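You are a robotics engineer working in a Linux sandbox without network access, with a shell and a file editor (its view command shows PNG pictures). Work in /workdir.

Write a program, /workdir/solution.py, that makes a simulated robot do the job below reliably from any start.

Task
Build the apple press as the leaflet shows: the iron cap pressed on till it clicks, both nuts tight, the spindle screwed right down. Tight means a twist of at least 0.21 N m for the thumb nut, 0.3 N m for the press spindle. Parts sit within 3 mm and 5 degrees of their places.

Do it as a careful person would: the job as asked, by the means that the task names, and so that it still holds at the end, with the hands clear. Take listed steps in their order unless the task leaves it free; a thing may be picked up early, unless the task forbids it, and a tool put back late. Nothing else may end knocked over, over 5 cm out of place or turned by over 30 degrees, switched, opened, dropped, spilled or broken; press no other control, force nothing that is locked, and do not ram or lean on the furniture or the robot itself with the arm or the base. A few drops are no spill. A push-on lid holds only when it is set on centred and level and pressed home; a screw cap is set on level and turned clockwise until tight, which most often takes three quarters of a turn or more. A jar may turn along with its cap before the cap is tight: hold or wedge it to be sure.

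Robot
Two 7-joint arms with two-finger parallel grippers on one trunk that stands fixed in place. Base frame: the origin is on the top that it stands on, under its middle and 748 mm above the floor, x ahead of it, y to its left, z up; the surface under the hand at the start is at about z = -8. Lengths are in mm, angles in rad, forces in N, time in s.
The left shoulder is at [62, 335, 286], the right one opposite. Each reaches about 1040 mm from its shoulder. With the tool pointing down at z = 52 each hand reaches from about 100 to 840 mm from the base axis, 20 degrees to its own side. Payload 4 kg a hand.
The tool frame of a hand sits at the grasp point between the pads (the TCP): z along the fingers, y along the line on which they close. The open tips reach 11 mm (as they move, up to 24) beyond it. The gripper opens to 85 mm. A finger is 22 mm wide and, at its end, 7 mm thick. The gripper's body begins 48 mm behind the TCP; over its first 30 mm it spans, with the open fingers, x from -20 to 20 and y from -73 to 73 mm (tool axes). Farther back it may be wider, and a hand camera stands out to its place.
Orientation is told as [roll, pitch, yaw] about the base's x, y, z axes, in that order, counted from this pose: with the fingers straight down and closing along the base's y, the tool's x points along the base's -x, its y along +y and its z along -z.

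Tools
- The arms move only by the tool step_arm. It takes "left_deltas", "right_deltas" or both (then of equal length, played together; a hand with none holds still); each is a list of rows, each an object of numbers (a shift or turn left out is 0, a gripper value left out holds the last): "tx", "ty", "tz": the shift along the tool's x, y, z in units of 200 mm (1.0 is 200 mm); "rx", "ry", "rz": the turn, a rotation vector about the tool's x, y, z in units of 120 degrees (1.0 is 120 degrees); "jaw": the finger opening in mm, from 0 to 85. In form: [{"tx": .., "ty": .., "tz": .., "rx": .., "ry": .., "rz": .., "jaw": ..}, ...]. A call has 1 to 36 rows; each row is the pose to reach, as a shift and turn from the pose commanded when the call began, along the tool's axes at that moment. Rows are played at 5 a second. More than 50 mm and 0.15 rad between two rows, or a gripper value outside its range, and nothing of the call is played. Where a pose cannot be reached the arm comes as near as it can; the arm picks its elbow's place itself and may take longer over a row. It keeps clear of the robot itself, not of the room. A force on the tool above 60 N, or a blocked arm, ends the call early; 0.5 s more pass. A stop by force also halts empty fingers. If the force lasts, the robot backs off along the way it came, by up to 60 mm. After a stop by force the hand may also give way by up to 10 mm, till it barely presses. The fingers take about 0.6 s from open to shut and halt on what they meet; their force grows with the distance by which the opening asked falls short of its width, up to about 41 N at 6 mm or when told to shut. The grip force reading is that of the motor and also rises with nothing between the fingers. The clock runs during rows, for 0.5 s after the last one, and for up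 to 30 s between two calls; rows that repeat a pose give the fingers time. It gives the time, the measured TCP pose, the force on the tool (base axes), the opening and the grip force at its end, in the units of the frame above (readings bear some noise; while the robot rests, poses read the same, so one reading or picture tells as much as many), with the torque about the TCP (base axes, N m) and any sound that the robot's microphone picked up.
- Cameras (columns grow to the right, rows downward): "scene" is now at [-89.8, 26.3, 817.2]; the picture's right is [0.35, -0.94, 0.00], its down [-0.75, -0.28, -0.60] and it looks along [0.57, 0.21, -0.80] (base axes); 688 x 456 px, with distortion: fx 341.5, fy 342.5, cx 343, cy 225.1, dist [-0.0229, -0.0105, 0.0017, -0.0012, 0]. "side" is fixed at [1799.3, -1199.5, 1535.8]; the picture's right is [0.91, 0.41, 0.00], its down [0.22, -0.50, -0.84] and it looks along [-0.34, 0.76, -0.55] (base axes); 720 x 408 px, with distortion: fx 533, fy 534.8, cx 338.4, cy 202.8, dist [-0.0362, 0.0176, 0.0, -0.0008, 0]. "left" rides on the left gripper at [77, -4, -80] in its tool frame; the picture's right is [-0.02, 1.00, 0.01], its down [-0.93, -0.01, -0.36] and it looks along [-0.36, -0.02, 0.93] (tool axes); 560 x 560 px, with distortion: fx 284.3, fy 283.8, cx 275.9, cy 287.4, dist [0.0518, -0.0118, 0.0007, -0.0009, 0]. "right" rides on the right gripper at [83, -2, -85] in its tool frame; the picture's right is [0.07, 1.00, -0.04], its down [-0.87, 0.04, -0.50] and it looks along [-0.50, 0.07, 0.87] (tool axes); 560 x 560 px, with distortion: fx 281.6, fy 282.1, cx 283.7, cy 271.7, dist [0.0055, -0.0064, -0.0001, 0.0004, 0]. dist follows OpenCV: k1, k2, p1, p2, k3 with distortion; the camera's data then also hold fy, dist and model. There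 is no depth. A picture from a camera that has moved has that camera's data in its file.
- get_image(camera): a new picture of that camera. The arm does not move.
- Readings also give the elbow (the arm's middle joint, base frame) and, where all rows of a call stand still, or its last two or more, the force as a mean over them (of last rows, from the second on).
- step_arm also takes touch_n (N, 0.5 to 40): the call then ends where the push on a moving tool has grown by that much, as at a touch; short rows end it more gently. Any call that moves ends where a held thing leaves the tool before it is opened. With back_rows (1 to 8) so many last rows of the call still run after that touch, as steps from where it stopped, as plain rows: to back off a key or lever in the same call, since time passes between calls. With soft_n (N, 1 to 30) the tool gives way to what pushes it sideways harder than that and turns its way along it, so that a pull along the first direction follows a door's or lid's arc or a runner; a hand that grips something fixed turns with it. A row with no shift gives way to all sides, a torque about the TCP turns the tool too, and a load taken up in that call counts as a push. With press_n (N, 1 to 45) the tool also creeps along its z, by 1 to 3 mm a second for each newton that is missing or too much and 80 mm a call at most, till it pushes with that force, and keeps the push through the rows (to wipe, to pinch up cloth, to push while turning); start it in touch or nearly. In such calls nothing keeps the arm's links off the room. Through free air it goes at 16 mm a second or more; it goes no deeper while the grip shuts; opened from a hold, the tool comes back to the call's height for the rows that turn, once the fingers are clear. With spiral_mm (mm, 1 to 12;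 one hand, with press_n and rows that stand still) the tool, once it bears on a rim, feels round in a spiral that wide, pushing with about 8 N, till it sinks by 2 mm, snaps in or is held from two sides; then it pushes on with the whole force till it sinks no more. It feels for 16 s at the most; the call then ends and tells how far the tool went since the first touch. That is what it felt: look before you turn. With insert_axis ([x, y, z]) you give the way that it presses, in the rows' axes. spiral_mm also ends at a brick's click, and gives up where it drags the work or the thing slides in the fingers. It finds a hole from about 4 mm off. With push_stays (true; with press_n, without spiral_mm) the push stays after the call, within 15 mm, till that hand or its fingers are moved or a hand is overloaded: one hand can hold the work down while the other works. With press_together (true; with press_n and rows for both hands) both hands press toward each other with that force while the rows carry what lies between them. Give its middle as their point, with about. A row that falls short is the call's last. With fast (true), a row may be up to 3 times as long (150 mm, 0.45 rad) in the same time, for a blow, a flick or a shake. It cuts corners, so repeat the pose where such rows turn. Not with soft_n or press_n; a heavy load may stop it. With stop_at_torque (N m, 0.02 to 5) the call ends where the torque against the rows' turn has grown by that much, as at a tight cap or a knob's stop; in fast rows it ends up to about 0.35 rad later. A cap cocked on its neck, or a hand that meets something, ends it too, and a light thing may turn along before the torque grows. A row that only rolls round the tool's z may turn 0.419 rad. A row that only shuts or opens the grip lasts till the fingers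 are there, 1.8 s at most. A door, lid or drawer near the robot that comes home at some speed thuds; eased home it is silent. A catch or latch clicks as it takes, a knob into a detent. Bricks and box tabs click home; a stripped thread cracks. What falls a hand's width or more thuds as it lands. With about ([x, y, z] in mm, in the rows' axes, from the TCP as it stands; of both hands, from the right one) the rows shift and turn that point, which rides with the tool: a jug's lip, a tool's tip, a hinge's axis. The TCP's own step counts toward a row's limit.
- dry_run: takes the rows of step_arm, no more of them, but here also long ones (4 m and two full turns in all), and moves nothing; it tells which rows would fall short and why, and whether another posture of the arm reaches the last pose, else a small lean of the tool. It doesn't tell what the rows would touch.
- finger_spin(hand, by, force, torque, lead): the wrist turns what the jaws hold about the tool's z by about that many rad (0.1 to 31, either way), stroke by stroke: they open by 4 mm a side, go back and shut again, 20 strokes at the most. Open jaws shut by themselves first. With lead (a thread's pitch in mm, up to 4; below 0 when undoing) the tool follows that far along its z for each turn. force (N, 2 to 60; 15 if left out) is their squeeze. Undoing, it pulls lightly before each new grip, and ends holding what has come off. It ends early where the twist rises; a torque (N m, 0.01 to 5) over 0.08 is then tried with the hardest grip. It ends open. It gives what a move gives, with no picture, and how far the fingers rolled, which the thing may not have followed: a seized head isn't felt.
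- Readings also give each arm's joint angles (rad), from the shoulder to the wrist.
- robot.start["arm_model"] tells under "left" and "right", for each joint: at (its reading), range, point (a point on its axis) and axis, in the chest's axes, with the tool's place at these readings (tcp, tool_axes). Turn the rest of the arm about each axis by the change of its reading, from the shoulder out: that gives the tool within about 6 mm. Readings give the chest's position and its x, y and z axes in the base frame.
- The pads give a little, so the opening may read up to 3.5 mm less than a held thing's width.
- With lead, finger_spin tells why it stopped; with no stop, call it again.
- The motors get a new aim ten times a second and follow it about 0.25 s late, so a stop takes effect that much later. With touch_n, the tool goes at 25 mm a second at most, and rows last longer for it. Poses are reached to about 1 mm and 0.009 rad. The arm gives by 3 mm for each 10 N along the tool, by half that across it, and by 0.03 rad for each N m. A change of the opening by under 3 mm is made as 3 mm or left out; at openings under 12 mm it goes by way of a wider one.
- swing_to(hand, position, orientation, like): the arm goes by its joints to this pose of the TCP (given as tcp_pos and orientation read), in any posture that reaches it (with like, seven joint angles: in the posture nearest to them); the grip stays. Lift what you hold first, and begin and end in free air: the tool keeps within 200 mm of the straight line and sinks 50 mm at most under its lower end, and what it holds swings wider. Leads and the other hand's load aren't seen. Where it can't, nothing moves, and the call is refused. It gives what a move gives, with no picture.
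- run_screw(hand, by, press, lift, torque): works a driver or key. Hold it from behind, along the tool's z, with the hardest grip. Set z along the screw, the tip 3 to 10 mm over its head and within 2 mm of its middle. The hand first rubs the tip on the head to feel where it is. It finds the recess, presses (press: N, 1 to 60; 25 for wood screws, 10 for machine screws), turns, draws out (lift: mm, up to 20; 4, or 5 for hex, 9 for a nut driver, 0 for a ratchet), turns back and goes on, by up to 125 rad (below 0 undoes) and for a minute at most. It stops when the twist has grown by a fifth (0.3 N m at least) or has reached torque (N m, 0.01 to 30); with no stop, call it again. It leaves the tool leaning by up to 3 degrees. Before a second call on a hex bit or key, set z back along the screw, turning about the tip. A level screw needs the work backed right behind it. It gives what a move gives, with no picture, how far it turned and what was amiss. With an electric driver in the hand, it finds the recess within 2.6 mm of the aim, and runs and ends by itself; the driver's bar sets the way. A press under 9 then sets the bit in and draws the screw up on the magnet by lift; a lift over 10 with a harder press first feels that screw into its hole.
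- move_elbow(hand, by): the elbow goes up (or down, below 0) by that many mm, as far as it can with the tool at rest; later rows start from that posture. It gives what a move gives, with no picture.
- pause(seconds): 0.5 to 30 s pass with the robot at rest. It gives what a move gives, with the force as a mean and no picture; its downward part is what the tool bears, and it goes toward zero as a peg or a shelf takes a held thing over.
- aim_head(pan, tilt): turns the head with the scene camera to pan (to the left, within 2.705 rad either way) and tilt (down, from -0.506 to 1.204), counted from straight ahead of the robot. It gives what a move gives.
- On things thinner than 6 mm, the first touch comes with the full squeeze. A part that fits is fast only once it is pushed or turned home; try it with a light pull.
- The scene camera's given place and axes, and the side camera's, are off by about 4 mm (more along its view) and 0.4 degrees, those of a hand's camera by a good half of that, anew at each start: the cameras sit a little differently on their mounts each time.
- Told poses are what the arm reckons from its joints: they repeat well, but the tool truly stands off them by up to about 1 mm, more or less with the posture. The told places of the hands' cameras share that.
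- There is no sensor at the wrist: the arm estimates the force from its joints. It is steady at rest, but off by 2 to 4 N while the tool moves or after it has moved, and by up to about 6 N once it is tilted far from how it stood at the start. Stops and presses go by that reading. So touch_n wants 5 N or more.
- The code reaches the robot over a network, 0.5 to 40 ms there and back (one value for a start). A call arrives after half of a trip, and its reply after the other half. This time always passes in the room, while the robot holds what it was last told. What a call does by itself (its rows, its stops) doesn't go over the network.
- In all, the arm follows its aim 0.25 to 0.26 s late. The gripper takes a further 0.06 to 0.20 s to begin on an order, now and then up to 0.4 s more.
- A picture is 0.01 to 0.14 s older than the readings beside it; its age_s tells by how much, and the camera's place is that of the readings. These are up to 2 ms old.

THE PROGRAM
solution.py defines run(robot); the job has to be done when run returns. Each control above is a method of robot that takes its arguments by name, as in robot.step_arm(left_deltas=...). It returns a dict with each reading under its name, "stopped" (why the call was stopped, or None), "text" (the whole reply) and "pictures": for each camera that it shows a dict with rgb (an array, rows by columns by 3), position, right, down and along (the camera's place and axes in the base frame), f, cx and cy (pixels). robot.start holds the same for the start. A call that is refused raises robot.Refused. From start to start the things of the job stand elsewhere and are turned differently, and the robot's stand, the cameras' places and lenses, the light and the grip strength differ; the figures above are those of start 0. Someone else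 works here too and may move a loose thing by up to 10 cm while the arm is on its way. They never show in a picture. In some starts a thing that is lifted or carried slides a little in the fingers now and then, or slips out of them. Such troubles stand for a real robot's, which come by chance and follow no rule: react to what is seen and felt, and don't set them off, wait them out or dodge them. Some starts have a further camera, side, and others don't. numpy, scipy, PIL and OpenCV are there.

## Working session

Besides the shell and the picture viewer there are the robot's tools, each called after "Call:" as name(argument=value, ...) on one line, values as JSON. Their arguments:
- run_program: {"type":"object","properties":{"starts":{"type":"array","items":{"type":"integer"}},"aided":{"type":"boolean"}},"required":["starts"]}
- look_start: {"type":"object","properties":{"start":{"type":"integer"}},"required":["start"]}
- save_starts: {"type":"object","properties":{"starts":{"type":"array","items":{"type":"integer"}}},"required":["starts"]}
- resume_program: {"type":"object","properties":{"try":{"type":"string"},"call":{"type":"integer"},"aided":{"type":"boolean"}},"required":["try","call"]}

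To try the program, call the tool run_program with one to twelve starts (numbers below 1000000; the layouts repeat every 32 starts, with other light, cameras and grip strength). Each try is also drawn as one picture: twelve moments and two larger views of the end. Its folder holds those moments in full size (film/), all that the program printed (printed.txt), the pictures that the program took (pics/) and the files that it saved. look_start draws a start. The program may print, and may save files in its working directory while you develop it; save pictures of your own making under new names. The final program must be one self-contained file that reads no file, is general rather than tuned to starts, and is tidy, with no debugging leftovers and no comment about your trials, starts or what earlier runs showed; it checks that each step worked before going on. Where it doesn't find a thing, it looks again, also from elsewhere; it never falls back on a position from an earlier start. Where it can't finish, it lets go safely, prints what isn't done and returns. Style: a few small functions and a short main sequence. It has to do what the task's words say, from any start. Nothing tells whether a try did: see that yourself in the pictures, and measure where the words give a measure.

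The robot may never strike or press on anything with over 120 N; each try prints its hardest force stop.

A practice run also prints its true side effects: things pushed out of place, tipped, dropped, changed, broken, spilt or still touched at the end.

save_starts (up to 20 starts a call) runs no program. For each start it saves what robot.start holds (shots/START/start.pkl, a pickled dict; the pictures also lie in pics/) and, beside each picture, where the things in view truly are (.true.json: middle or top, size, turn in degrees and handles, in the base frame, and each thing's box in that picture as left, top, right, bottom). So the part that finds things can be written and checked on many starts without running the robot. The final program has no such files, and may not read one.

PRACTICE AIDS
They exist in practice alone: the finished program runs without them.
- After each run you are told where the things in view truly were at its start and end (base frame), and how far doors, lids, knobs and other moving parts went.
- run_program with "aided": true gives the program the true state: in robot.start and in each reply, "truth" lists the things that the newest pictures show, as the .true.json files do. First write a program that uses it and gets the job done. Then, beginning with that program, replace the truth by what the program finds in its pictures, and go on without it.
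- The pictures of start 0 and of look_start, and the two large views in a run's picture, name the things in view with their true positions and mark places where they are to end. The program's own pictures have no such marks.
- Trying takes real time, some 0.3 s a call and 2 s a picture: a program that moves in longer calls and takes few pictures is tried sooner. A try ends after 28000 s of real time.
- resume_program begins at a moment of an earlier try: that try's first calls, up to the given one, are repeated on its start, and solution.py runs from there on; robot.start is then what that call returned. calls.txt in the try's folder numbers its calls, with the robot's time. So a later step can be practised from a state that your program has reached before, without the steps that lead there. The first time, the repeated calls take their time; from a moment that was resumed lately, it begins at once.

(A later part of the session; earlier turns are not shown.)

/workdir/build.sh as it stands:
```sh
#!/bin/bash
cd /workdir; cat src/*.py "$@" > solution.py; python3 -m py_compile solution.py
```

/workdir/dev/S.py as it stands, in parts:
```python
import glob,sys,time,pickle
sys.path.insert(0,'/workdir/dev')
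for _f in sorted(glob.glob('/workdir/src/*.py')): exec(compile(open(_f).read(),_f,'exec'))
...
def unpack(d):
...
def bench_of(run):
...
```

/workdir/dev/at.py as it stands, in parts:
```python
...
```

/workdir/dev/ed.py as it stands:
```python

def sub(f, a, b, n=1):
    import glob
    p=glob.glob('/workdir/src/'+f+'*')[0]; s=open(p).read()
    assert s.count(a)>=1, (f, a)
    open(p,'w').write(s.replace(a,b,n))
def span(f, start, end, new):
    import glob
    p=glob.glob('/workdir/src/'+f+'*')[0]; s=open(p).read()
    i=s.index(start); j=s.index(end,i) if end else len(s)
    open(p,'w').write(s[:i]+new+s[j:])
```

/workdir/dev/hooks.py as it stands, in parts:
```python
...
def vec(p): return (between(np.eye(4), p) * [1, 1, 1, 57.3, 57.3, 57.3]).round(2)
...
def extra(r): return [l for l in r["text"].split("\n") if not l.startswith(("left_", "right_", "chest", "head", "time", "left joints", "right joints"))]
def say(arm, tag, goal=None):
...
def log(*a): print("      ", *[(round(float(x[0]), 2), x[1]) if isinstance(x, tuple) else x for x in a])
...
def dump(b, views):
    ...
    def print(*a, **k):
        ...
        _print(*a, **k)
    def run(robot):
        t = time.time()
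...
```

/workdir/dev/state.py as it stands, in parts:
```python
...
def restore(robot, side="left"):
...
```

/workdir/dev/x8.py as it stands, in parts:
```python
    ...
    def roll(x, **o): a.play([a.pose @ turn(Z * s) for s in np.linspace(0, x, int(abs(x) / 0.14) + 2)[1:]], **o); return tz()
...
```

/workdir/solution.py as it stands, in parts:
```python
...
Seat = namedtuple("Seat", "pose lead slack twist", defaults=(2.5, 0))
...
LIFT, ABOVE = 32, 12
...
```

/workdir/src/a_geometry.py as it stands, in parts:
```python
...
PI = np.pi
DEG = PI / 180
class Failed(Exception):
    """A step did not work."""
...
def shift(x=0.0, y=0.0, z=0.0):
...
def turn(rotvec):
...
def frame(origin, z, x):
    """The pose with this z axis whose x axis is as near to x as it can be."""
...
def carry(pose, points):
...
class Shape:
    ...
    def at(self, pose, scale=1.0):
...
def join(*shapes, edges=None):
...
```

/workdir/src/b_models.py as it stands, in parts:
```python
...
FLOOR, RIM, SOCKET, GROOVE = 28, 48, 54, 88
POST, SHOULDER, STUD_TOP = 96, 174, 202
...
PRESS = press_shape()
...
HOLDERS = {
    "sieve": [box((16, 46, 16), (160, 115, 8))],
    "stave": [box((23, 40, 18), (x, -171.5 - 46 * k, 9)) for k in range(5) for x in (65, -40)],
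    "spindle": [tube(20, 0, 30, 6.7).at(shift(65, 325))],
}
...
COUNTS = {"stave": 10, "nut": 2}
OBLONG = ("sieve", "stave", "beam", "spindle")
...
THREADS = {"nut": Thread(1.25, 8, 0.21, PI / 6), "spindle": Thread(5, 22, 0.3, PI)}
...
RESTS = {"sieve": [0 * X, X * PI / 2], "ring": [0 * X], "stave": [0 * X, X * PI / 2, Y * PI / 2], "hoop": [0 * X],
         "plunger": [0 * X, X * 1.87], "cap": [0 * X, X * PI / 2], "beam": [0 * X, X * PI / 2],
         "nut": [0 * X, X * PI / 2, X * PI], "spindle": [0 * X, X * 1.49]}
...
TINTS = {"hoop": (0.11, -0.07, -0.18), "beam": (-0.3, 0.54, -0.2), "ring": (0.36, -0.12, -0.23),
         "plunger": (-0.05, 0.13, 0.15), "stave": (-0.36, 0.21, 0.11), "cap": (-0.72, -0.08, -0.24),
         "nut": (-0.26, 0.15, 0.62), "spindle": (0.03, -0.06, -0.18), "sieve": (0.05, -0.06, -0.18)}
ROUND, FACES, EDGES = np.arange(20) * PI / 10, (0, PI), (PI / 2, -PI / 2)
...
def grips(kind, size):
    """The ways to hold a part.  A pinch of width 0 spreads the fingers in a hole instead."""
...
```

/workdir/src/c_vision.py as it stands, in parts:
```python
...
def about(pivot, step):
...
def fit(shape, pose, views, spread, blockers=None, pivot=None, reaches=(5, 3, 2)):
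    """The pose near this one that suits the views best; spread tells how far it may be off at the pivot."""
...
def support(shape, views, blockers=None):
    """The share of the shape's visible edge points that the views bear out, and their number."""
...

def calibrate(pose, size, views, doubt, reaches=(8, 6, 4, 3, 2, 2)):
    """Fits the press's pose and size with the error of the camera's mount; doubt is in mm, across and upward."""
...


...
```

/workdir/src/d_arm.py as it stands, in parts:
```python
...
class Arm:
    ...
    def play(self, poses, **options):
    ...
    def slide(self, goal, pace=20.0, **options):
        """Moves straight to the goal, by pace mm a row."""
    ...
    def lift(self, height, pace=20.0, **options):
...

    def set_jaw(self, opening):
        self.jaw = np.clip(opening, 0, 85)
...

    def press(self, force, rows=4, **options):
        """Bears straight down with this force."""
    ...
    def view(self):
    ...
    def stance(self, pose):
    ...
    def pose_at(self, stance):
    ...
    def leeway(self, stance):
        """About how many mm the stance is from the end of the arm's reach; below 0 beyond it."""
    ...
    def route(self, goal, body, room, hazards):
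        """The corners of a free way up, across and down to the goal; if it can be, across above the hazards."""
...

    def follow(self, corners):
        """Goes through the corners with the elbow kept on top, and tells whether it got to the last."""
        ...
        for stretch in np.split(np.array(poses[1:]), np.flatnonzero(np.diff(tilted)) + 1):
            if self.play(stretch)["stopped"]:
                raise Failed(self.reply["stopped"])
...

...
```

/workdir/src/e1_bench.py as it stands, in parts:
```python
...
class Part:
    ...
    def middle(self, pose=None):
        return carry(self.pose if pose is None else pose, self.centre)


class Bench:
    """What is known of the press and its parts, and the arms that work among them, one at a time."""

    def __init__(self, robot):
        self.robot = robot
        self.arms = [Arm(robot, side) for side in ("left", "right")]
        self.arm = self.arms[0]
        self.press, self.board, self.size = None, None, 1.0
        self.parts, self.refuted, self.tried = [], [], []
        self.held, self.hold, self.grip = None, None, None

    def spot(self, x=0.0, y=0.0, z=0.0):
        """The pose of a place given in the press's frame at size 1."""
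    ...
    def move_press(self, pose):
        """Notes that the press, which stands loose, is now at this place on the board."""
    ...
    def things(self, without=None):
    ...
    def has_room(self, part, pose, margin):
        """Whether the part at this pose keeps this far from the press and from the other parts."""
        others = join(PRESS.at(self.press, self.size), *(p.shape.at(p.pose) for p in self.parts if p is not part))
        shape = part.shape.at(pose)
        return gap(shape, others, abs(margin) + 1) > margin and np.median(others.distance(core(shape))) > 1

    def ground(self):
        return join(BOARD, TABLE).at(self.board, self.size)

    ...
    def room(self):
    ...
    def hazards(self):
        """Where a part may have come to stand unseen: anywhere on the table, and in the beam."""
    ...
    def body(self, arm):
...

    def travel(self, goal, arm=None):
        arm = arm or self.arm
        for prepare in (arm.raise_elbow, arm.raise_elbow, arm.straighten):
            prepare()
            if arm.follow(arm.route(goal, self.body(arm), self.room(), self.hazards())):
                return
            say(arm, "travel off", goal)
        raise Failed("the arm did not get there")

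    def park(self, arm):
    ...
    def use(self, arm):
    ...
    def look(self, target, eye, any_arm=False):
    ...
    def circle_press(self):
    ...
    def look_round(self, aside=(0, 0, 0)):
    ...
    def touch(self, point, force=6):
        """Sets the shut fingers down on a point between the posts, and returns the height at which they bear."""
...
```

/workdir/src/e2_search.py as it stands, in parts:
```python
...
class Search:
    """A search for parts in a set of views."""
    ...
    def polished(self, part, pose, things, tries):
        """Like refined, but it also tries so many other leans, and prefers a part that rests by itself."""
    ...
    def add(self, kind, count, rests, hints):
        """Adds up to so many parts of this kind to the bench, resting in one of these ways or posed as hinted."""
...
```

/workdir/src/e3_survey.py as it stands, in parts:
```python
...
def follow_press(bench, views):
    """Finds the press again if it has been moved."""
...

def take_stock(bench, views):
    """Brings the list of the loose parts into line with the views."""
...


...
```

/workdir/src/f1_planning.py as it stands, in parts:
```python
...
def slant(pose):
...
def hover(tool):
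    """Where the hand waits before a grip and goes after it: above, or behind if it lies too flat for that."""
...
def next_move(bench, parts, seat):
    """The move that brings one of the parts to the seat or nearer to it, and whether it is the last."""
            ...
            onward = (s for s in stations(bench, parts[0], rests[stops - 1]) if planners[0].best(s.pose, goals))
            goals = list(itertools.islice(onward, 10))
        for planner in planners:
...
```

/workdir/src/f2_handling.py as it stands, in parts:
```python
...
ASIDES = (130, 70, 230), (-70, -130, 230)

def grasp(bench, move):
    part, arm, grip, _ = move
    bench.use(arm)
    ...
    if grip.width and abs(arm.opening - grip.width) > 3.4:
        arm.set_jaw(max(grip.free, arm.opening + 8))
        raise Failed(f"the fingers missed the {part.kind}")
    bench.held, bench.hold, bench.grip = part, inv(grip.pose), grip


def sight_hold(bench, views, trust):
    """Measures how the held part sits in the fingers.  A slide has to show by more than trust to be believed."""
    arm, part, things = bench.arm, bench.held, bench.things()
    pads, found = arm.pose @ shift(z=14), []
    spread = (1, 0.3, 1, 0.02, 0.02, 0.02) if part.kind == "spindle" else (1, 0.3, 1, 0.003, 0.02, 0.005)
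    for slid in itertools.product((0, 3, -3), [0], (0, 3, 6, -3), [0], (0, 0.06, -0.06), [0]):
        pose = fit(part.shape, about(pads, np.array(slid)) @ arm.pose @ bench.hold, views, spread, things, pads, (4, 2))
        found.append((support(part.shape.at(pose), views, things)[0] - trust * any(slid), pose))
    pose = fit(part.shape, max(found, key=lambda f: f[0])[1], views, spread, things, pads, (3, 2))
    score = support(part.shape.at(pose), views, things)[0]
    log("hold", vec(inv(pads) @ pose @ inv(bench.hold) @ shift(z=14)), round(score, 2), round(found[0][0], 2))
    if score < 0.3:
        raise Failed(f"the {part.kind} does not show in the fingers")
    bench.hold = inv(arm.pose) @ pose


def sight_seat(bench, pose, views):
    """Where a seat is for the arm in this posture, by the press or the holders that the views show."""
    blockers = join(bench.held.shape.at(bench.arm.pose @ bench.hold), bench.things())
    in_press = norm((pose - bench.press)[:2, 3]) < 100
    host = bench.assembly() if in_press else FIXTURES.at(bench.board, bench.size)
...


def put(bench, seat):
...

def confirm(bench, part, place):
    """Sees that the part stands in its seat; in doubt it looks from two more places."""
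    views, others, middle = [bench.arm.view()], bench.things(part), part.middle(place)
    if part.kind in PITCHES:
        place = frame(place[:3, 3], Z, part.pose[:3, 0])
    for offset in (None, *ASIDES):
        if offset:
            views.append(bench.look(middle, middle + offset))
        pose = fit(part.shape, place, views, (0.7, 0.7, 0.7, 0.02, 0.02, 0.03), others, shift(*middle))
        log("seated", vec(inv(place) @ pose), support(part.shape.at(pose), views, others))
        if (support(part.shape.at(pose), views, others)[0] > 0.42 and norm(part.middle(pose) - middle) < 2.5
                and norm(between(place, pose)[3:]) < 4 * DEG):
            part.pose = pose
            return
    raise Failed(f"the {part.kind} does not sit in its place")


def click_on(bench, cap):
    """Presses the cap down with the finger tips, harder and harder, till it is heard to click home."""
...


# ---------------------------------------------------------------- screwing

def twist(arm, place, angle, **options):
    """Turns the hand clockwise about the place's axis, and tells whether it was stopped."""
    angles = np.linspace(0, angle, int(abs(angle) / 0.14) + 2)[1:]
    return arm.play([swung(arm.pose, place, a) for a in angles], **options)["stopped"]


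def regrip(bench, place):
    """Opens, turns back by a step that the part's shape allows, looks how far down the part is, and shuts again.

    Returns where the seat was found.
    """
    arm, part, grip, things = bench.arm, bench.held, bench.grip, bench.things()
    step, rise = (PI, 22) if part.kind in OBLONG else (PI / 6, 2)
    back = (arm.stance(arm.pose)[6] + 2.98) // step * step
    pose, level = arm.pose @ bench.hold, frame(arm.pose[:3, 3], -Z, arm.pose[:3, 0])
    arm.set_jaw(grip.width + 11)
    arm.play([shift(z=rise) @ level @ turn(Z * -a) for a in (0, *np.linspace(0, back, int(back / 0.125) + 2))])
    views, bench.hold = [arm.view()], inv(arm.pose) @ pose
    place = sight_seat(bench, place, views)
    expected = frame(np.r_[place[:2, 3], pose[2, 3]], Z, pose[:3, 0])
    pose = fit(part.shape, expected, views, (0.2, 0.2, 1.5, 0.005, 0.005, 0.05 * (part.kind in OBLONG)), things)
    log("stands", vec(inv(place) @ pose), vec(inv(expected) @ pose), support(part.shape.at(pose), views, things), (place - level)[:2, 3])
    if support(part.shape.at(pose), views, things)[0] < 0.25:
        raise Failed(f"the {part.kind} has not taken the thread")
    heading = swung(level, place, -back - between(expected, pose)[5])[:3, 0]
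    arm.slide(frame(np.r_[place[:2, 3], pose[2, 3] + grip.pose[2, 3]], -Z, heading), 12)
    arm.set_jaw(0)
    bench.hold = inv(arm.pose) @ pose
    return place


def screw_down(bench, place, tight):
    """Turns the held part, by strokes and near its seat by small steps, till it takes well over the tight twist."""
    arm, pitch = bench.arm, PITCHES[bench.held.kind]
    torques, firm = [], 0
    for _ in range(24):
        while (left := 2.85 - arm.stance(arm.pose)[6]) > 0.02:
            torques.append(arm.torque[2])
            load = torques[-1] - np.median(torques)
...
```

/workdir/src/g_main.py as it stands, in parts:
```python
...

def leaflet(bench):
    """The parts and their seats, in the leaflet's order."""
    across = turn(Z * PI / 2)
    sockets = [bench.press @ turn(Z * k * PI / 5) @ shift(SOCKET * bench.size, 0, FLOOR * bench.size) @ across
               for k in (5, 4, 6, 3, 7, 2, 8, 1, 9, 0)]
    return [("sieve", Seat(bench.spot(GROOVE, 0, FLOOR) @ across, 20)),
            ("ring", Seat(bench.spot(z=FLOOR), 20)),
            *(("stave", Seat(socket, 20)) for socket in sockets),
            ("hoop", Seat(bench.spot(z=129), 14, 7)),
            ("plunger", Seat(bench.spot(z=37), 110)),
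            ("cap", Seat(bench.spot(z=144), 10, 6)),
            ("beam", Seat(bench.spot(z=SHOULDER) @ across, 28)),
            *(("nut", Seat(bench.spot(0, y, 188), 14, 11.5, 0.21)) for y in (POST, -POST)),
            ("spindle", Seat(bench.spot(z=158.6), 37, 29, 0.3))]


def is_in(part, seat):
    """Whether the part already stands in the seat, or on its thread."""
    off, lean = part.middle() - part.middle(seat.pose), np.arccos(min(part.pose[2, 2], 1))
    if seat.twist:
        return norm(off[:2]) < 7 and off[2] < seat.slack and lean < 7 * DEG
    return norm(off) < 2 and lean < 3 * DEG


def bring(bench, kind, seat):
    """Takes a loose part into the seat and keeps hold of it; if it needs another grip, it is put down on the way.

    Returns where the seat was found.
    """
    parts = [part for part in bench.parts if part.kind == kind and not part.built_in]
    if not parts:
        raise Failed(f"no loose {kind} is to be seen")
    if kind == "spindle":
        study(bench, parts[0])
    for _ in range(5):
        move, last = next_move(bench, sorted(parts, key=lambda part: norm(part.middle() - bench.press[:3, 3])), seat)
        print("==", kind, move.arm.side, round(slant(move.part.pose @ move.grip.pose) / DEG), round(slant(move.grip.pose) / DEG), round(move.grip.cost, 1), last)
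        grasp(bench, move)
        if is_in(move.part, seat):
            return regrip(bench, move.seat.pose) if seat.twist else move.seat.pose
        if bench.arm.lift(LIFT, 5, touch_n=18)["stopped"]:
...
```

```bash
cd /workdir && cat > /tmp/e2.py <<'EOF'
import sys; sys.path.insert(0,'/workdir/dev')
from ed import *
sub('f1', 'goals = list(itertools.islice(onward, 10))', 'goals = goals + list(itertools.islice(onward, 10))')

span('f2', '# ---------------------------------------------------------------- screwing', None, '''# ---------------------------------------------------------------- screwing

CLEAR = 22


def top_grip(bench, part):
    return min(grips(part.kind, bench.size), key=lambda grip: grip.cost + slant(grip.pose))


def line_up(bench, part, place):
    """Brings a hand over the part and turns it half round.  Returns where it saw the seat, and its idle twist."""
    grip = top_grip(bench, part)
    tool = shift(*place[:2, 3], part.pose[2, 3] + CLEAR) @ grip.pose
    stances = {arm: np.r_[arm.stance(tool)[:6], -PI / 2] for arm in bench.arms}
    bench.use(max(bench.arms, key=lambda arm: arm.leeway(stances[arm]) + 40 * (arm is bench.arm)))
    arm = bench.arm
    arm.jaw = grip.free
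    bench.travel(arm.pose_at(stances[arm]))
    first = sight_seat(bench, place, [arm.view()])
    idle = np.mean([arm.roll(PI / 24) for _ in range(24)])
    log("idle", round(idle, 2), arm.side)
    return (first + sight_seat(bench, place, [arm.view()])) / 2, idle


def take_hold(bench, part, place):
    """Looks how the part stands on its thread, turns the hand back as far as it can, and grips the part."""
    arm, grip, others = bench.arm, top_grip(bench, part), bench.things(part)
    upright = frame(np.r_[place[:2, 3], part.pose[2, 3]], Z, part.pose[:3, 0])
    slips = (0, 0.12, 0.24, 0.36) if part.kind in OBLONG else [0]
    spread = (0.2, 0.2, 1.5, 0.004, 0.004, 0.05 * (part.kind in OBLONG))
    score, pose = best_fit(part.shape, [upright @ turn(Z * slip) for slip in slips], [arm.view()], spread, others)
    log("stands", vec(inv(place) @ pose), vec(inv(upright) @ pose), round(score, 2))
    if score < 0.25:
        raise Failed(f"the {part.kind} has not taken the thread")
    part.pose, stance = pose, arm.stance(frame(np.r_[place[:2, 3], pose[2, 3]], Z, pose[:3, 0]) @ grip.pose)
    stance[6] = (stance[6] + 2.9) % THREADS[part.kind].period - 2.9
    arm.roll(stance[6] - arm.stance(arm.pose)[6])
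    for _ in range(4):
        if arm.slide(arm.pose_at(stance), 8, touch_n=12)["stopped"]:
            raise Failed(f"the fingers met the {part.kind}")
        if norm((arm.pose - place)[:2, 3]) < 0.4:
            break
    arm.set_jaw(0)
    say(arm, f"hold {_}", arm.pose_at(stance))
    if abs(arm.opening - grip.width) > 3.4:
        raise Failed(f"the fingers missed the {part.kind}")


def stroke(arm, thread, height, idle):
    """Turns the gripped part, which is this high over its seat, and tells whether it has got tight.

    Near the seat it goes by small steps and adds up the noisy readings of the twist.  The part is tight when they
    lie over the tight twist, or when they show for long that the fingers slip over its corners.
    """
    left, free = 2.85 - arm.stance(arm.pose)[6], (height - 1.2) / thread.pitch * 2 * PI - 1
    if free > 0.5:
        arm.roll(min(left, free), press_n=4, stop_at_torque=0.6)
        say(arm, f"stroke {arm.stance(arm.pose)[6]:.2f}")
    left, surplus = 2.85 - arm.stance(arm.pose)[6], np.zeros(2)
    while left > 0.03:
        step = 0.03 if surplus[1] > 0.1 else 0.1
        load = arm.roll(step, thread.pitch) - idle
        print(round(100 * load), *extra(arm.reply), end=" ")
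        left, surplus = left - step, np.maximum(surplus + load - thread.tight * np.array([1, 0.55]), 0)
        if surplus[0] > 0.7 or surplus[1] > 2.5:
            return True
    return False


def screw_down(bench, part, place):
    """Turns the part down its thread, stroke by stroke, till it is tight."""
    place, idle = line_up(bench, part, place)
    arm = bench.arm
    for _ in range(16):
        take_hold(bench, part, place)
        hold = inv(arm.pose) @ part.pose
        is_tight = stroke(arm, THREADS[part.kind], (part.pose - place)[2, 3], idle)
        part.pose = arm.pose @ hold
        arm.set_jaw(top_grip(bench, part).free)
        arm.lift(CLEAR, 8)
        if is_tight:
            return
    raise Failed(f"the {part.kind} does not get tight")


''')

sub('d_', '''    def set_jaw(self, opening):''', '''    def roll(self, angle, pitch=0.0, **options):
        """Turns the hand clockwise about its own axis, along a thread of this pitch.  Returns the twist on it."""
        angles = np.linspace(0, angle, int(abs(angle) / (0.14 if pitch else 0.2)) + 2)[1:]
        self.play([self.pose @ turn(Z * a) @ shift(z=a * pitch / (2 * PI)) for a in angles], **options)
        return self.torque[2]

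    def set_jaw(self, opening):''')

sub('c_', '''def calibrate(''', '''def best_fit(shape, poses, views, spread, blockers, pivot=None, trust=0.05):
    """The support and pose of the best of the fits from these poses; the others have to beat the first by trust."""
    fits = [fit(shape, pose, views, spread, blockers, pivot, (4, 2)) for pose in poses]
    scores = [support(shape.at(pose), views, blockers)[0] + trust * (pose is fits[0]) for pose in fits]
    pose = fit(shape, fits[np.argmax(scores)], views, spread, blockers, pivot, (3, 2))
    return support(shape.at(pose), views, blockers)[0], pose


def calibrate(''')

span('f2', 'def sight_hold(', 'def sight_seat(', '''def sight_hold(bench, views, trust):
    """Measures how the held part sits in the fingers.  A slide has to show by more than trust to be believed."""
    arm, part, pads = bench.arm, bench.held, bench.arm.pose @ shift(z=14)
    spread = (1, 0.3, 1, 0.02, 0.02, 0.02) if part.kind == "spindle" else (1, 0.3, 1, 0.003, 0.02, 0.005)
    poses = [about(pads, np.array(slid)) @ arm.pose @ bench.hold
             for slid in itertools.product((0, 3, -3), [0], (0, 3, 6, -3), [0], (0, 0.06, -0.06), [0])]
    score, pose = best_fit(part.shape, poses, views, spread, bench.things(), pads, trust)
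    log("hold", vec(inv(pads) @ pose @ inv(bench.hold) @ shift(z=14)), round(score, 2))
    if score < 0.3:
        raise Failed(f"the {part.kind} does not show in the fingers")
    bench.hold = inv(arm.pose) @ pose


''')
sub('f2', '''    blockers = join(bench.held.shape.at(bench.arm.pose @ bench.hold), bench.things())
''', '''    blockers = join(bench.body(bench.arm).at(bench.arm.pose), bench.things())
''')
EOF
python3 /tmp/e2.py; python3 - <<'EOF'
import sys; sys.path.insert(0,'/workdir/dev')
EOF
cat dev/t23.py; cat dev/S.py
```

```text
from S import *
from at import pics
r='021_start40'; b=bench_of(r); d=pickle.load(open(f'../runs/{r}/survey2.pkl','rb')); print(vec(inv(b.press)@d['press']))
b.press=d['press']; L=leaflet(b); b.parts=[Part(k,s.pose,b.size) for k,s in L[:7]]
p=Part('stave',L[7][1].pose,b.size); ims=[]
for t,f in pics(r,375,393):
    v=pic(r,f.split('/')[-1][:3]); ims.append(overlay(v,[p.shape.at(p.pose)],400,b.things(),pad=60)); print(t,support(p.shape.at(p.pose),[v],b.things()))
mont(ims,'../view/a.png',4)
for r,n in (('021_start40',8),('021_start44',6),('021_start45',8)):
    b=bench_of(r); d=pickle.load(open(f'../runs/{r}/survey2.pkl','rb')); b.press=d['press']; V=[unpack(v) for v in d['views']][:5]
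    L=leaflet(b); b.parts=[Part(k,s.pose,b.size) for k,s in L[:n]]; out=[]
    for i,(k,s) in enumerate(L[:14]):
        p=b.parts[i] if i<n else Part(k,s.pose,b.size); T=b.things(p)
        sc=[support(p.shape.at(fit(p.shape,s.pose,W,(0.7,0.7,0.7,.02,.02,.03),T,shift(*p.middle()))),W,T)[0] for W in [V[:3]]+[[v] for v in V]]
        out.append(f"{k[:2]}{'+' if i<n else '-'}{sc[0]:.2f}({min(sc[1:]):.2f},{max(sc[1:]):.2f})".replace('0.','.'))
    print(r,*out)
import glob,sys,time,pickle
sys.path.insert(0,'/workdir/dev')
for _f in sorted(glob.glob('/workdir/src/*.py')): exec(compile(open(_f).read(),_f,'exec'))
from geo import load
from mont import mont
from truth import truth,start
np.set_printoptions(suppress=True,linewidth=170,precision=2)
def overlay(view,shapes,size=300,blockers=None,pad=10,full=False):
    E=np.vstack([view.edges_of(s,blockers) for s in shapes]); uv=view.pixels(E[:,:3])
    if full or not len(uv): lo=np.zeros(2); k=size/view.size.max()
    else: lo=uv.min(0)-pad; k=size/(uv.max(0)+pad-lo).max()
    im=cv2.warpAffine(np.clip(view.image[:,:,::-1],0,255).astype(np.uint8),np.array([[k,0,-k*lo[0]],[0,k,-k*lo[1]]]),(size,size),flags=cv2.INTER_CUBIC)
    for a in np.round((uv-lo)*k).astype(int):
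        if k>1.5: cv2.circle(im,tuple(a),1,(255,0,0),-1)
        else: im[min(a[1],size-1),min(a[0],size-1)]=(255,60,0)
    return im
del run
exec(open('/workdir/dev/hooks.py').read())
def unpack(d):
    v=View(d['picture']); v.pose=d['pose']; v.hand=d['hand'] and Shape(**d['hand']); return v
class FakeRobot:
    def __init__(s,n): s.start=start(n%32)
def bench_of(run):
    n=int(run.rstrip('/').split('start')[-1]); d=pickle.load(open(f'/workdir/runs/{run}/survey.pkl','rb'))
    b=Bench(FakeRobot(n)); b.press,b.size,b.views=d['press'],d['size'],[unpack(v) for v in d['views']]; b.n=n
    b.board=d.get('board',b.press); b.saved=d.get('parts')
    return b
import json
from PIL import Image
def pic(run,n):
    f=glob.glob(f'/workdir/runs/{run}/pics/{int(n):03d}_*.png')[0]
    d=json.load(open(f[:-3]+'json')); d['rgb']=np.array(Image.open(f).convert('RGB'))
    return View(d,pickle.load(open(f'/workdir/runs/{run}/survey.pkl','rb'))['errors']['right' in f])
```

```bash
cd /workdir && cat > /tmp/e3.py <<'EOF'
import sys; sys.path.insert(0,'/workdir/dev')
from ed import *
span('f2', 'def confirm(', 'def click_on(', '''def confirm(bench, part, place):
    """Sees that the part stands in its seat; in doubt it looks from two more places."""
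    views, middle = [bench.arm.view()], part.middle(place)
    for offset in (None, *ASIDES):
        if offset:
            views.append(bench.look(middle, middle + offset))
        score, pose = sight_in_seat(bench, part, turned_as_left(part, place), views)
        log("seated", vec(inv(place) @ pose), round(score, 2))
        if score > 0.42 and part.sits(pose, place):
            part.pose, part.built_in = pose, True
            return
    raise Failed(f"the {part.kind} does not sit in its place")


''')
sub('f2', '''    upright = frame(np.r_[place[:2, 3], part.pose[2, 3]], Z, part.pose[:3, 0])
    slips = (0, 0.12, 0.24, 0.36) if part.kind in OBLONG else [0]
    spread = (0.2, 0.2, 1.5, 0.004, 0.004, 0.05 * (part.kind in OBLONG))
    score, pose = best_fit(part.shape, [upright @ turn(Z * slip) for slip in slips], [arm.view()], spread, others)
    log("stands", vec(inv(place) @ pose), vec(inv(upright) @ pose), round(score, 2))
''', '''    poses = turned_as_left(part, shift(*place[:2, 3], part.pose[2, 3]))
    spread = (0.2, 0.2, 1.5, 0.004, 0.004, 0.05 * (part.kind in OBLONG))
    score, pose = best_fit(part.shape, poses, [arm.view()], spread, others)
    log("stands", vec(inv(place) @ pose), vec(inv(poses[0]) @ pose), round(score, 2))
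''')
sub('f2', 'def confirm(', '''def turned_as_left(part, place):
    """The place with the heading in which the hand left the part; a spindle may have lagged behind the fingers."""
    if part.kind not in THREADS:
        return [place]
    lags = (0, 0.12, 0.24, 0.36, 0.48) if part.kind in OBLONG else [0]
    return [frame(place[:3, 3], Z, part.pose[:3, 0]) @ turn(Z * lag) for lag in lags]


def confirm(''')
sub('f2', '''        arm.set_jaw(max(grip.free, arm.opening + 8))
''', '')
sub('e1', '''        return carry(self.pose if pose is None else pose, self.centre)
''', '''        return carry(self.pose if pose is None else pose, self.centre)

    def sits(self, pose, place):
        """Whether the part at this pose is as near to its place as the job asks."""
        return norm(self.middle(pose) - self.middle(place)) < 2.8 and pose[2, 2] > np.cos(4.5 * DEG)

    def has_entered(self, place):
        """Whether the part sits in its place, or on the thread that leads there."""
        if self.kind not in THREADS:
            return self.sits(self.pose, place)
        x, y, z = self.middle() - self.middle(place)
        return np.hypot(x, y) < 8 and -4 < z < THREADS[self.kind].length + 4 and self.pose[2, 2] > np.cos(7 * DEG)
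''')
sub('e1', '''        """Whether the part at this pose keeps this far from the press and from the other parts."""
        others = join(PRESS.at(self.press, self.size), *(p.shape.at(p.pose) for p in self.parts if p is not part))
        shape = part.shape.at(pose)
''', '''        """Whether the part at this pose keeps this far from the other things, apart from a holder it stands in."""
        shape, others = part.shape.at(pose), self.things(part)
        if part.kind in HOLDERS and pose[2, 2] > 0.9:
            others = join(PRESS.at(self.press, self.size), *(p.shape.at(p.pose) for p in self.parts if p is not part))
''')
sub('e1', '''    def ground(self):''', '''    def part_in(self, kind, place):
        return next((part for part in self.parts if part.kind == kind and part.has_entered(place)), None)

    def ground(self):''')
sub('e1', '''            if arm.follow(arm.route(goal, self.body(arm), self.room(), self.hazards())):
                return
''', '''            corners = arm.route(goal, self.body(arm), self.room(), self.hazards())
            if arm.follow(corners[:4]) and arm.follow(corners[3:], touch_n=15) if self.wary else arm.follow(corners):
                return
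''')
sub('e1', '''    def travel(self, goal, arm=None):
''', '''    def travel(self, goal, arm=None):
        """Goes to the goal by a free way; after a mishap it comes down there slowly, ready to stop at a touch."""
''')
sub('e1', 'self.parts, self.refuted, self.tried = [], [], []', 'self.parts, self.refuted, self.tried, self.wary = [], [], [], False')
sub('d_', 'def follow(self, corners):', 'def follow(self, corners, **options):')
sub('d_', 'self.play(stretch)["stopped"]', 'self.play(stretch, **options)["stopped"]')

span('e3', 'def take_stock(', None, '''def take_stock(bench, views, seated=None):
    """Brings the list of the loose parts into line with the views."""
    search, doubtful = Search(bench, views), []
    for part in [p for p in bench.parts if not p.built_in and p is not seated]:
        score, part.pose = search.polished(part, part.pose, bench.things(part), 0)
        if score < 0.45:
            log("gone", part.kind, round(score, 2), part.middle())
            bench.parts.remove(part)
            doubtful.append(part)
    for fallen, kind in itertools.product((False, True), TINTS):
        missing = COUNTS.get(kind, 1) - sum(part.kind == kind for part in bench.parts)
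        hints = [part.pose for part in doubtful if part.kind == kind]
        if missing > 0:
            search.add(kind, missing, RESTS[kind][:None if fallen or hints or kind == "spindle" else 1], hints)
    dump(bench, views)


def sight_in_seat(bench, part, places, views):
    """The support and the pose of the part at the best of these places, where it may lean a little."""
    poses = [place @ turn(0.03 * lean) for place in places for lean in (0 * X, X, -X, Y, -Y)]
    return best_fit(part.shape, poses, views, (0.6, 0.6, 0.8, 0.015, 0.015, 0.03), bench.things(part))


def mouth(kind, place):
    """Where a part is set down: in its place, or where its thread begins."""
    return shift(z=THREADS[kind].length) @ place if kind in THREADS else place


def find_in_seat(bench, kind, place, views):
    """Notes and returns the part that the views show in this place or on its thread, if there is one."""
    known = bench.part_in(kind, place)
    part = known or Part(kind, mouth(kind, place), bench.size)
    height = part.pose[2, 3] - place[2, 3] if kind in THREADS else 0
    places = [shift(z=height) @ place @ turn(Z * heading) for heading in (ROUND / 2 if kind == "spindle" else [0])]
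    score, part.pose = sight_in_seat(bench, part, places, views)
    log("in seat?", vec(inv(place) @ part.pose), round(score, 2))
    if score < 0.42 or not part.has_entered(place):
        return None
    if not known:
        bench.parts.append(part)
    return part


''')

span('g_', 'def leaflet(', 'def run(', '''def leaflet(bench):
    """The parts and their seats, in the leaflet's order."""
    across = turn(Z * PI / 2)
    sockets = [bench.press @ turn(Z * k * PI / 5) @ shift(SOCKET * bench.size, 0, FLOOR * bench.size) @ across
               for k in (5, 4, 6, 3, 7, 2, 8, 1, 9, 0)]
    return [("sieve", Seat(bench.spot(GROOVE, 0, FLOOR) @ across, 20)),
            ("ring", Seat(bench.spot(z=FLOOR), 20)),
            *(("stave", Seat(socket, 20)) for socket in sockets),
            ("hoop", Seat(bench.spot(z=129), 14, 7)),
            ("plunger", Seat(bench.spot(z=37), 110)),
            ("cap", Seat(bench.spot(z=144), 10, 6)),
            ("beam", Seat(bench.spot(z=SHOULDER) @ across, 28)),
            *(("nut", Seat(bench.spot(0, y, 188), 6, 3.5)) for y in (POST, -POST)),
            ("spindle", Seat(bench.spot(z=158.6), 15, 6))]


def bring(bench, kind, seat):
    """Sets a loose part into the seat and returns it.  If it needs another grip, it is put down on the way."""
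    parts = [part for part in bench.parts if part.kind == kind and not part.built_in]
    if not parts:
        raise Failed(f"no loose {kind} is to be seen")
    if kind == "spindle":
        study(bench, parts[0])
    for _ in range(5):
        move, last = next_move(bench, sorted(parts, key=lambda part: norm(part.middle() - bench.press[:3, 3])), seat)
        print("==", kind, move.arm.side, round(slant(move.part.pose @ move.grip.pose) / DEG), round(slant(move.grip.pose) / DEG), round(move.grip.cost, 1), last)
        grasp(bench, move)
        place = put(bench, move.seat)
        release(bench)
        if last:
            bench.move_press(place @ inv(move.seat.pose) @ bench.press)
            return move.part
        study(bench, move.part)
    raise Failed(f"the {kind} cannot be brought to its place")


def build_in(bench, number):
    kind, seat = leaflet(bench)[number]
    part = bench.part_in(kind, seat.pose) or bring(bench, kind, seat._replace(pose=mouth(kind, seat.pose)))
    place = leaflet(bench)[number][1].pose
    if kind in THREADS:
        screw_down(bench, part, place)
    if kind == "cap":
        click_on(bench, part)
    confirm(bench, part, place)


def let_go(bench):
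    """Puts back what the hand still carries, opens the fingers and draws the hand away."""
    arm = bench.arm
    if bench.held and arm.opening > 1:
        try:
            put(bench, Seat(bench.held.pose, 30, 8))
        except Failed:
            arm.lift(min(bench.press[2, 3] + 30 - arm.pose[2, 3], 0), 5, touch_n=8)
        release(bench)
    else:
        bench.held = None
        arm.set_jaw(arm.opening + 8)
        arm.slide(hover(arm.pose), 12)


def look_again(bench, number, attempt):
    """Surveys the press, the step's seat and the board anew, each time from somewhat different places."""
    near, far = bench.circle_press(), bench.look_round(carry(turn(Z * 2.4 * attempt), (50, 0, 30)))
    follow_press(bench, near + far)
    kind, seat = leaflet(bench)[number]
    take_stock(bench, near + far, find_in_seat(bench, kind, seat.pose, near))


def do_step(bench, number):
    """Does one step of the leaflet.  After a mishap it frees the hand, looks again and tries anew."""
    for arm in bench.arms:
        arm.heard_click = False
    for attempt in itertools.count(1):
        bench.wary = attempt > 1
        try:
            if attempt > 1:
                look_again(bench, number, attempt)
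            return build_in(bench, number)
        except (Failed, bench.robot.Refused) as mishap:
            print("!! MISHAP", number, attempt, repr(mishap), bench.arm.reply["time_s"], extra(bench.arm.reply))
            let_go(bench)
            if attempt == 5:
                raise


''')
sub('f2', '''    bench.held, bench.hold, bench.grip = part, inv(grip.pose), grip
''', '''    bench.held, bench.hold, bench.grip = part, inv(grip.pose), grip
    if arm.lift(LIFT, 5, touch_n=18)["stopped"]:
        say(arm, "lift")
        raise Failed(f"the {part.kind} did not come up")
''')
sub('f2', '''def grasp(bench, move):
''', '''def pick_up(bench, move):
''')
sub('g_', 'grasp(bench, move)', 'pick_up(bench, move)')
EOF
python3 /tmp/e3.py && ./build.sh dev/hooks.py && cat > dev/t24.py <<'EOF'
from S import *
for r,n in (('021_start40',8),('021_start44',6),('021_start45',8)):
    b=bench_of(r); d=pickle.load(open(f'../runs/{r}/survey2.pkl','rb')); b.press=d['press']; V=[unpack(v) for v in d['views']][:5]
    L=leaflet(b); b.parts=[Part(k,s.pose,b.size) for k,s in L[:n]]; out=[]; t=time.time()
    for i,(k,s) in enumerate(L):
        p=b.parts[i] if i<n else Part(k,s.pose,b.size)
        res=[sight_in_seat(b,p,[s.pose],W) for W in [V]+[[v] for v in V]]; sc=[x[0] for x in res]
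        out.append(f"{k[:2]}{'+' if i<n else '-'}{sc[0]:.2f}({min(sc[1:]):.2f},{max(sc[1:]):.2f}){'' if p.sits(res[0][1],s.pose) else '!'}".replace('0.','.'))
        if i==7: print(vec(inv(s.pose)@res[0][1]), norm(p.middle(res[0][1])-p.middle(s.pose)))
    print(r,*out,time.time()-t)
EOF
cd dev && python3 t24.py
```

```text
[ 0.1   0.    0.5   2.33  0.1  -0.09] 2.326918321789318
021_start40 si+.62(.52,.63) ri+.87(.80,.90) st+.69(.00,.80) st+.68(.55,.79) st+.64(.00,.65) st+.63(.47,.67) st+.65(.00,.66) st+.67(.60,.78) st-.22(.06,.36) st-.20(.15,.41) st-.20(.10,.36) st-.12(.09,.17) ho-.20(.16,.27) pl-.27(.14,.38) ca-.11(.02,.31) be-.12(.00,.14) nu-.16(.00,.22) nu-.12(.00,.12) sp-.13(.00,.16) 4.86368203163147
[ 0.23  0.14  0.13 -0.03  0.63 -1.96] 0.8593147084191198
021_start44 si+.61(.53,.62) ri+.89(.80,.91) st+.69(.46,.77) st+.71(.00,.75) st+.68(.60,.70) st+.67(.54,.70) st-.24(.03,.38) st-.16(.11,.32) st-.19(.06,.33) st-.15(.12,.29) st-.19(.10,.30) st-.12(.09,.16) ho-.20(.12,.26) pl-.29(.17,.40) ca-.09(.06,.40) be-.14(.11,.20) nu-.14(.00,.14) nu-.16(.00,.18) sp-.12(.00,.12) 4.889188766479492
[-0.11 -0.08  0.18 -0.12  0.14 -0.23] 0.18438481524487924
021_start45 si+.64(.56,.66) ri+.86(.79,.88) st+.63(.00,.74) st+.66(.22,.74) st+.63(.55,.72) st+.66(.36,.75) st+.67(.58,.70) st+.63(.55,.69) st-.23(.17,.32) st-.17(.10,.39) st-.17(.10,.32) st-.09(.08,.15) ho-.20(.14,.27) pl-.26(.16,.35) ca-.09(.03,.24) be-.11(.10,.21) nu-.15(.00,.18) nu-.16(.00,.18) sp-.13(.00,.19) 5.26163649559021
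```

```bash
cd /workdir && python3 - <<'EOF'
import sys; sys.path.insert(0,'/workdir/dev')
from ed import *
sub('f2','if score > 0.42 and part.sits(pose, place):','if score > (0.42 if offset else 0.48) and part.sits(pose, place):')
EOF
cd dev && python3 restore.py 021_start45 16 survey2 > state.py && cat > x9.py <<'EOF'
def run(robot):
    b = restore(robot)
    try:
        for n in (16, 17, 18): do_step(b, n)
    except Failed as e: print("Not done", e)
    b.park(b.arm)
EOF
cd .. && ./build.sh dev/state.py dev/x9.py dev/hooks.py && sed -n '349,353p' runs/021_start45/calls.txt | cut -c1-200; grep -n "== " runs/021_start45/printed.txt | tail -8
```

```text
349 699.8 s step_arm
350 701.1 s step_arm
351 701.1 s get_image
352 710.3 s step_arm
353 710.3 s get_image
128:== hoop left 0 0 0.0 True
136:== plunger left 10 0 0.0 True
144:== cap left 30 30 1.3 True
154:== beam left 0 0 0.0 True
162:== nut left 0 0 0.0 True
205:== nut left 0 0 0.0 True
234:== nut left 0 0 0.0 True
252:== nut left 0 0 0.0 True
```

Call:
resume_program(try="021_start45", call=351)

```text
start 45: the program ran to its end; ended at 1538 s after 677 calls; force stops 0; side effects: none; picture: runs/024_start45/film.png
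truly, at the start (base frame, mm): oak stave middle [277.0, -197.0, 62.0], turned -148.0 degrees; oak stave middle [321.0, -188.0, 62.0], turned 40.0 degrees; oak stave middle [353.0, -158.0, 62.0], turned 43.0 degrees; oak stave middle [385.0, -128.0, 62.0], turned -137.0 degrees; oak stave middle [410.0, -83.0, 62.0], turned -136.0 degrees; oak stave middle [204.0, -133.0, 62.0], turned -150.0 degrees; oak stave middle [252.0, -115.0, 62.0], turned -137.0 degrees; oak stave middle [284.0, -85.0, 62.0], turned -134.0 degrees; oak stave middle [303.0, -31.0, 62.0], turned -119.0 degrees; oak stave middle [348.0, -25.0, 62.0], turned 46.0 degrees; drain ring middle [704.0, 135.0, 11.0], turned 7.0 degrees; spout sieve middle [683.0, 45.0, 28.0], turned -146.0 degrees; basket hoop middle [607.0, 216.0, 15.0], turned -118.0 degrees; wooden plunger middle [658.0, 431.0, 58.0], turned 145.0 degrees; cross beam middle [336.0, -259.0, 18.0], turned 44.0 degrees; iron cap middle [853.0, 211.0, 14.0], turned 169.0 degrees
truly, at the end (base frame, mm): oak stave middle [500.0, 7.0, 89.0], turned -173.0 degrees; oak stave middle [544.0, 48.0, 89.0], turned 79.0 degrees; oak stave middle [540.0, 80.0, 89.0], turned -65.0 degrees; oak stave middle [519.0, 103.0, 89.0], turned 151.0 degrees; oak stave middle [459.0, 96.0, 89.0], turned 43.0 degrees; oak stave middle [528.0, 20.0, 89.0], turned -137.0 degrees; oak stave middle [468.0, 13.0, 89.0], turned 151.0 degrees; oak stave middle [447.0, 37.0, 89.0], turned -65.0 degrees; oak stave middle [443.0, 68.0, 89.0], turned 79.0 degrees; oak stave middle [487.0, 109.0, 89.0], turned 7.0 degrees; drain ring middle [495.0, 58.0, 38.0], turned 62.0 degrees; spout sieve middle [551.0, -4.0, 55.0], turned 43.0 degrees; basket hoop middle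 [494.0, 58.0, 138.0], turned -173.0 degrees; wooden plunger middle [493.0, 58.0, 98.0], turned -11.0 degrees; cross beam middle [494.0, 58.0, 183.0], turned 43.0 degrees; iron cap middle [493.0, 58.0, 152.0], turned -117.0 degrees
5  0.19 -0.11] f [ 0.4  1.3 -1.1] t [-0.17 -0.21 -0.11] o 10.9 21.8 []
       hold [-0.35 -0.15 -0.62 -0.24  0.42  0.32] 0.46
       host [-0.  0.  0.  0.  0.  0.] (0.0, 0)
       down [ 0.53 -0.01 -3.25 -0.01  0.23 -0.  ] [ 0.1 -1.3 -2.1]
       host [-0. -0.  0.  0.  0. -0.] (0.0, 0)
       idle -0.05 left
       host [-0. -0.  0.  0.  0. -0.] (0.0, 0)
       stands [ 0.01 -0.03 16.89  0.09  0.27 18.48] [ 0.01 -0.03 -1.86  0.13  0.25  0.48] 0.61
1409.0 hold 2 [ 0.02  0.51 -0.25 -0.39 -0.12 -0.28] f [ 1.   1.2 -2. ] t [-0.13 -0.09 -0.23] o 20.7 21.8 []
1416.8 stroke 2.84  f [1.  2.1 4.6] t [ 0.06 -0.22  0.08] o 20.7 21.8 []
       stands [   0.02    0.08   14.49    0.11   -0.06 -145.66] [-0.07 -0.06  0.09  0.07  0.06  2.03] 0.64
1425.4 hold 0 [ 0.22  0.01 -0.55 -0.05 -0.22 -0.11] f [0.  0.5 0. ] t [-0.02 -0.03 -0.05] o 20.7 21.7 []
1430.8 stroke 2.85  f [2.  0.2 1.8] t [-0.09 -0.17 -0.08] o 20.7 22.0 []
       stands [-0.04  0.1  12.12 -0.14 -0.14 32.37] [ 0.02  0.11  0.32 -0.17 -0.09  0.67] 0.63
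1441.3 hold 3 [-0.58  0.51  0.32 -0.08  0.14 -0.01] f [-0.5  2.  -0.5] t [-0.1  -0.29  0.09] o 20.7 21.9 []
1446.4 stroke 2.84  f [3.4 2.  2.6] t [-0.07 -0.23  0.1 ] o 20.7 21.7 []
       stands [   0.05    0.04    9.64    0.07   -0.04 -147.06] [-0.06 -0.01  0.42  0.05  0.04  1.07] 0.63
1457.5 hold 3 [-0.18 -0.09  0.61  0.06 -0.01 -0.08] f [ 0.6  2.3 -1.4] t [-0.02  0.   -0.18] o 20.7 21.5 []
1463.2 stroke 2.84  f [1.7 0.9 3.3] t [ 0.1  -0.12 -0.04] o 20.7 21.9 []
       stands [ 0.02  0.02  7.4  -0.04 -0.12 33.55] [ 0.03  0.01  0.56 -0.07 -0.1   1.59] 0.63
1473.8 hold 3 [ 0.62  0.11  0.25 -0.19 -0.07  0.12] f [-0.3 -0.6 -1.3] t [ 0.07 -0.13 -0.14] o 20.7 21.4 []
1479.7 stroke 2.85  f [-0.2  0.1  2.9] t [-0.08 -0.04  0.1 ] o 20.7 21.3 []
       stands [   0.03    0.1     4.98    0.07   -0.14 -147.9 ] [-0.08 -0.06 -0.02  0.11  0.02  0.47] 0.63
1490.7 hold 3 [ 0.02 -0.09 -0.84  0.43 -0.41 -0.04] f [0.7 0.2 0.1] t [ 0.03 -0.28  0.02] o 20.7 21.6 []
1495.8 stroke 2.85  f [2.5 0.  4.1] t [0.05 0.05 0.15] o 20.7 22.2 []
       stands [ 0.05  0.07  2.48 -0.09 -0.06 33.21] [ 0.08  0.03  0.19 -0.1  -0.04  1.99] 0.63
1506.5 hold 3 [ 1.02 -0.29  0.47  0.31  0.04 -0.06] f [ 0.2  0.5 -1.1] t [-0.22 -0.2  -0.11] o 20.7 22.2 []
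1507.9 stroke 0.28  f [-0.5  0.5  4.1] t [-0.14  0.07  0.03] o 20.7 21.5 []
7 11 24 -8 5 18 3 1 5 13 7 24 30 29 16 21 6 26 39 36 28 25 32 37 24 33 47 25 47 42        seated [ -0.03   0.36   0.98   0.04   0.61 -82.03] 0.67

SUMMARY [] [] cpu 19 real 2127
```

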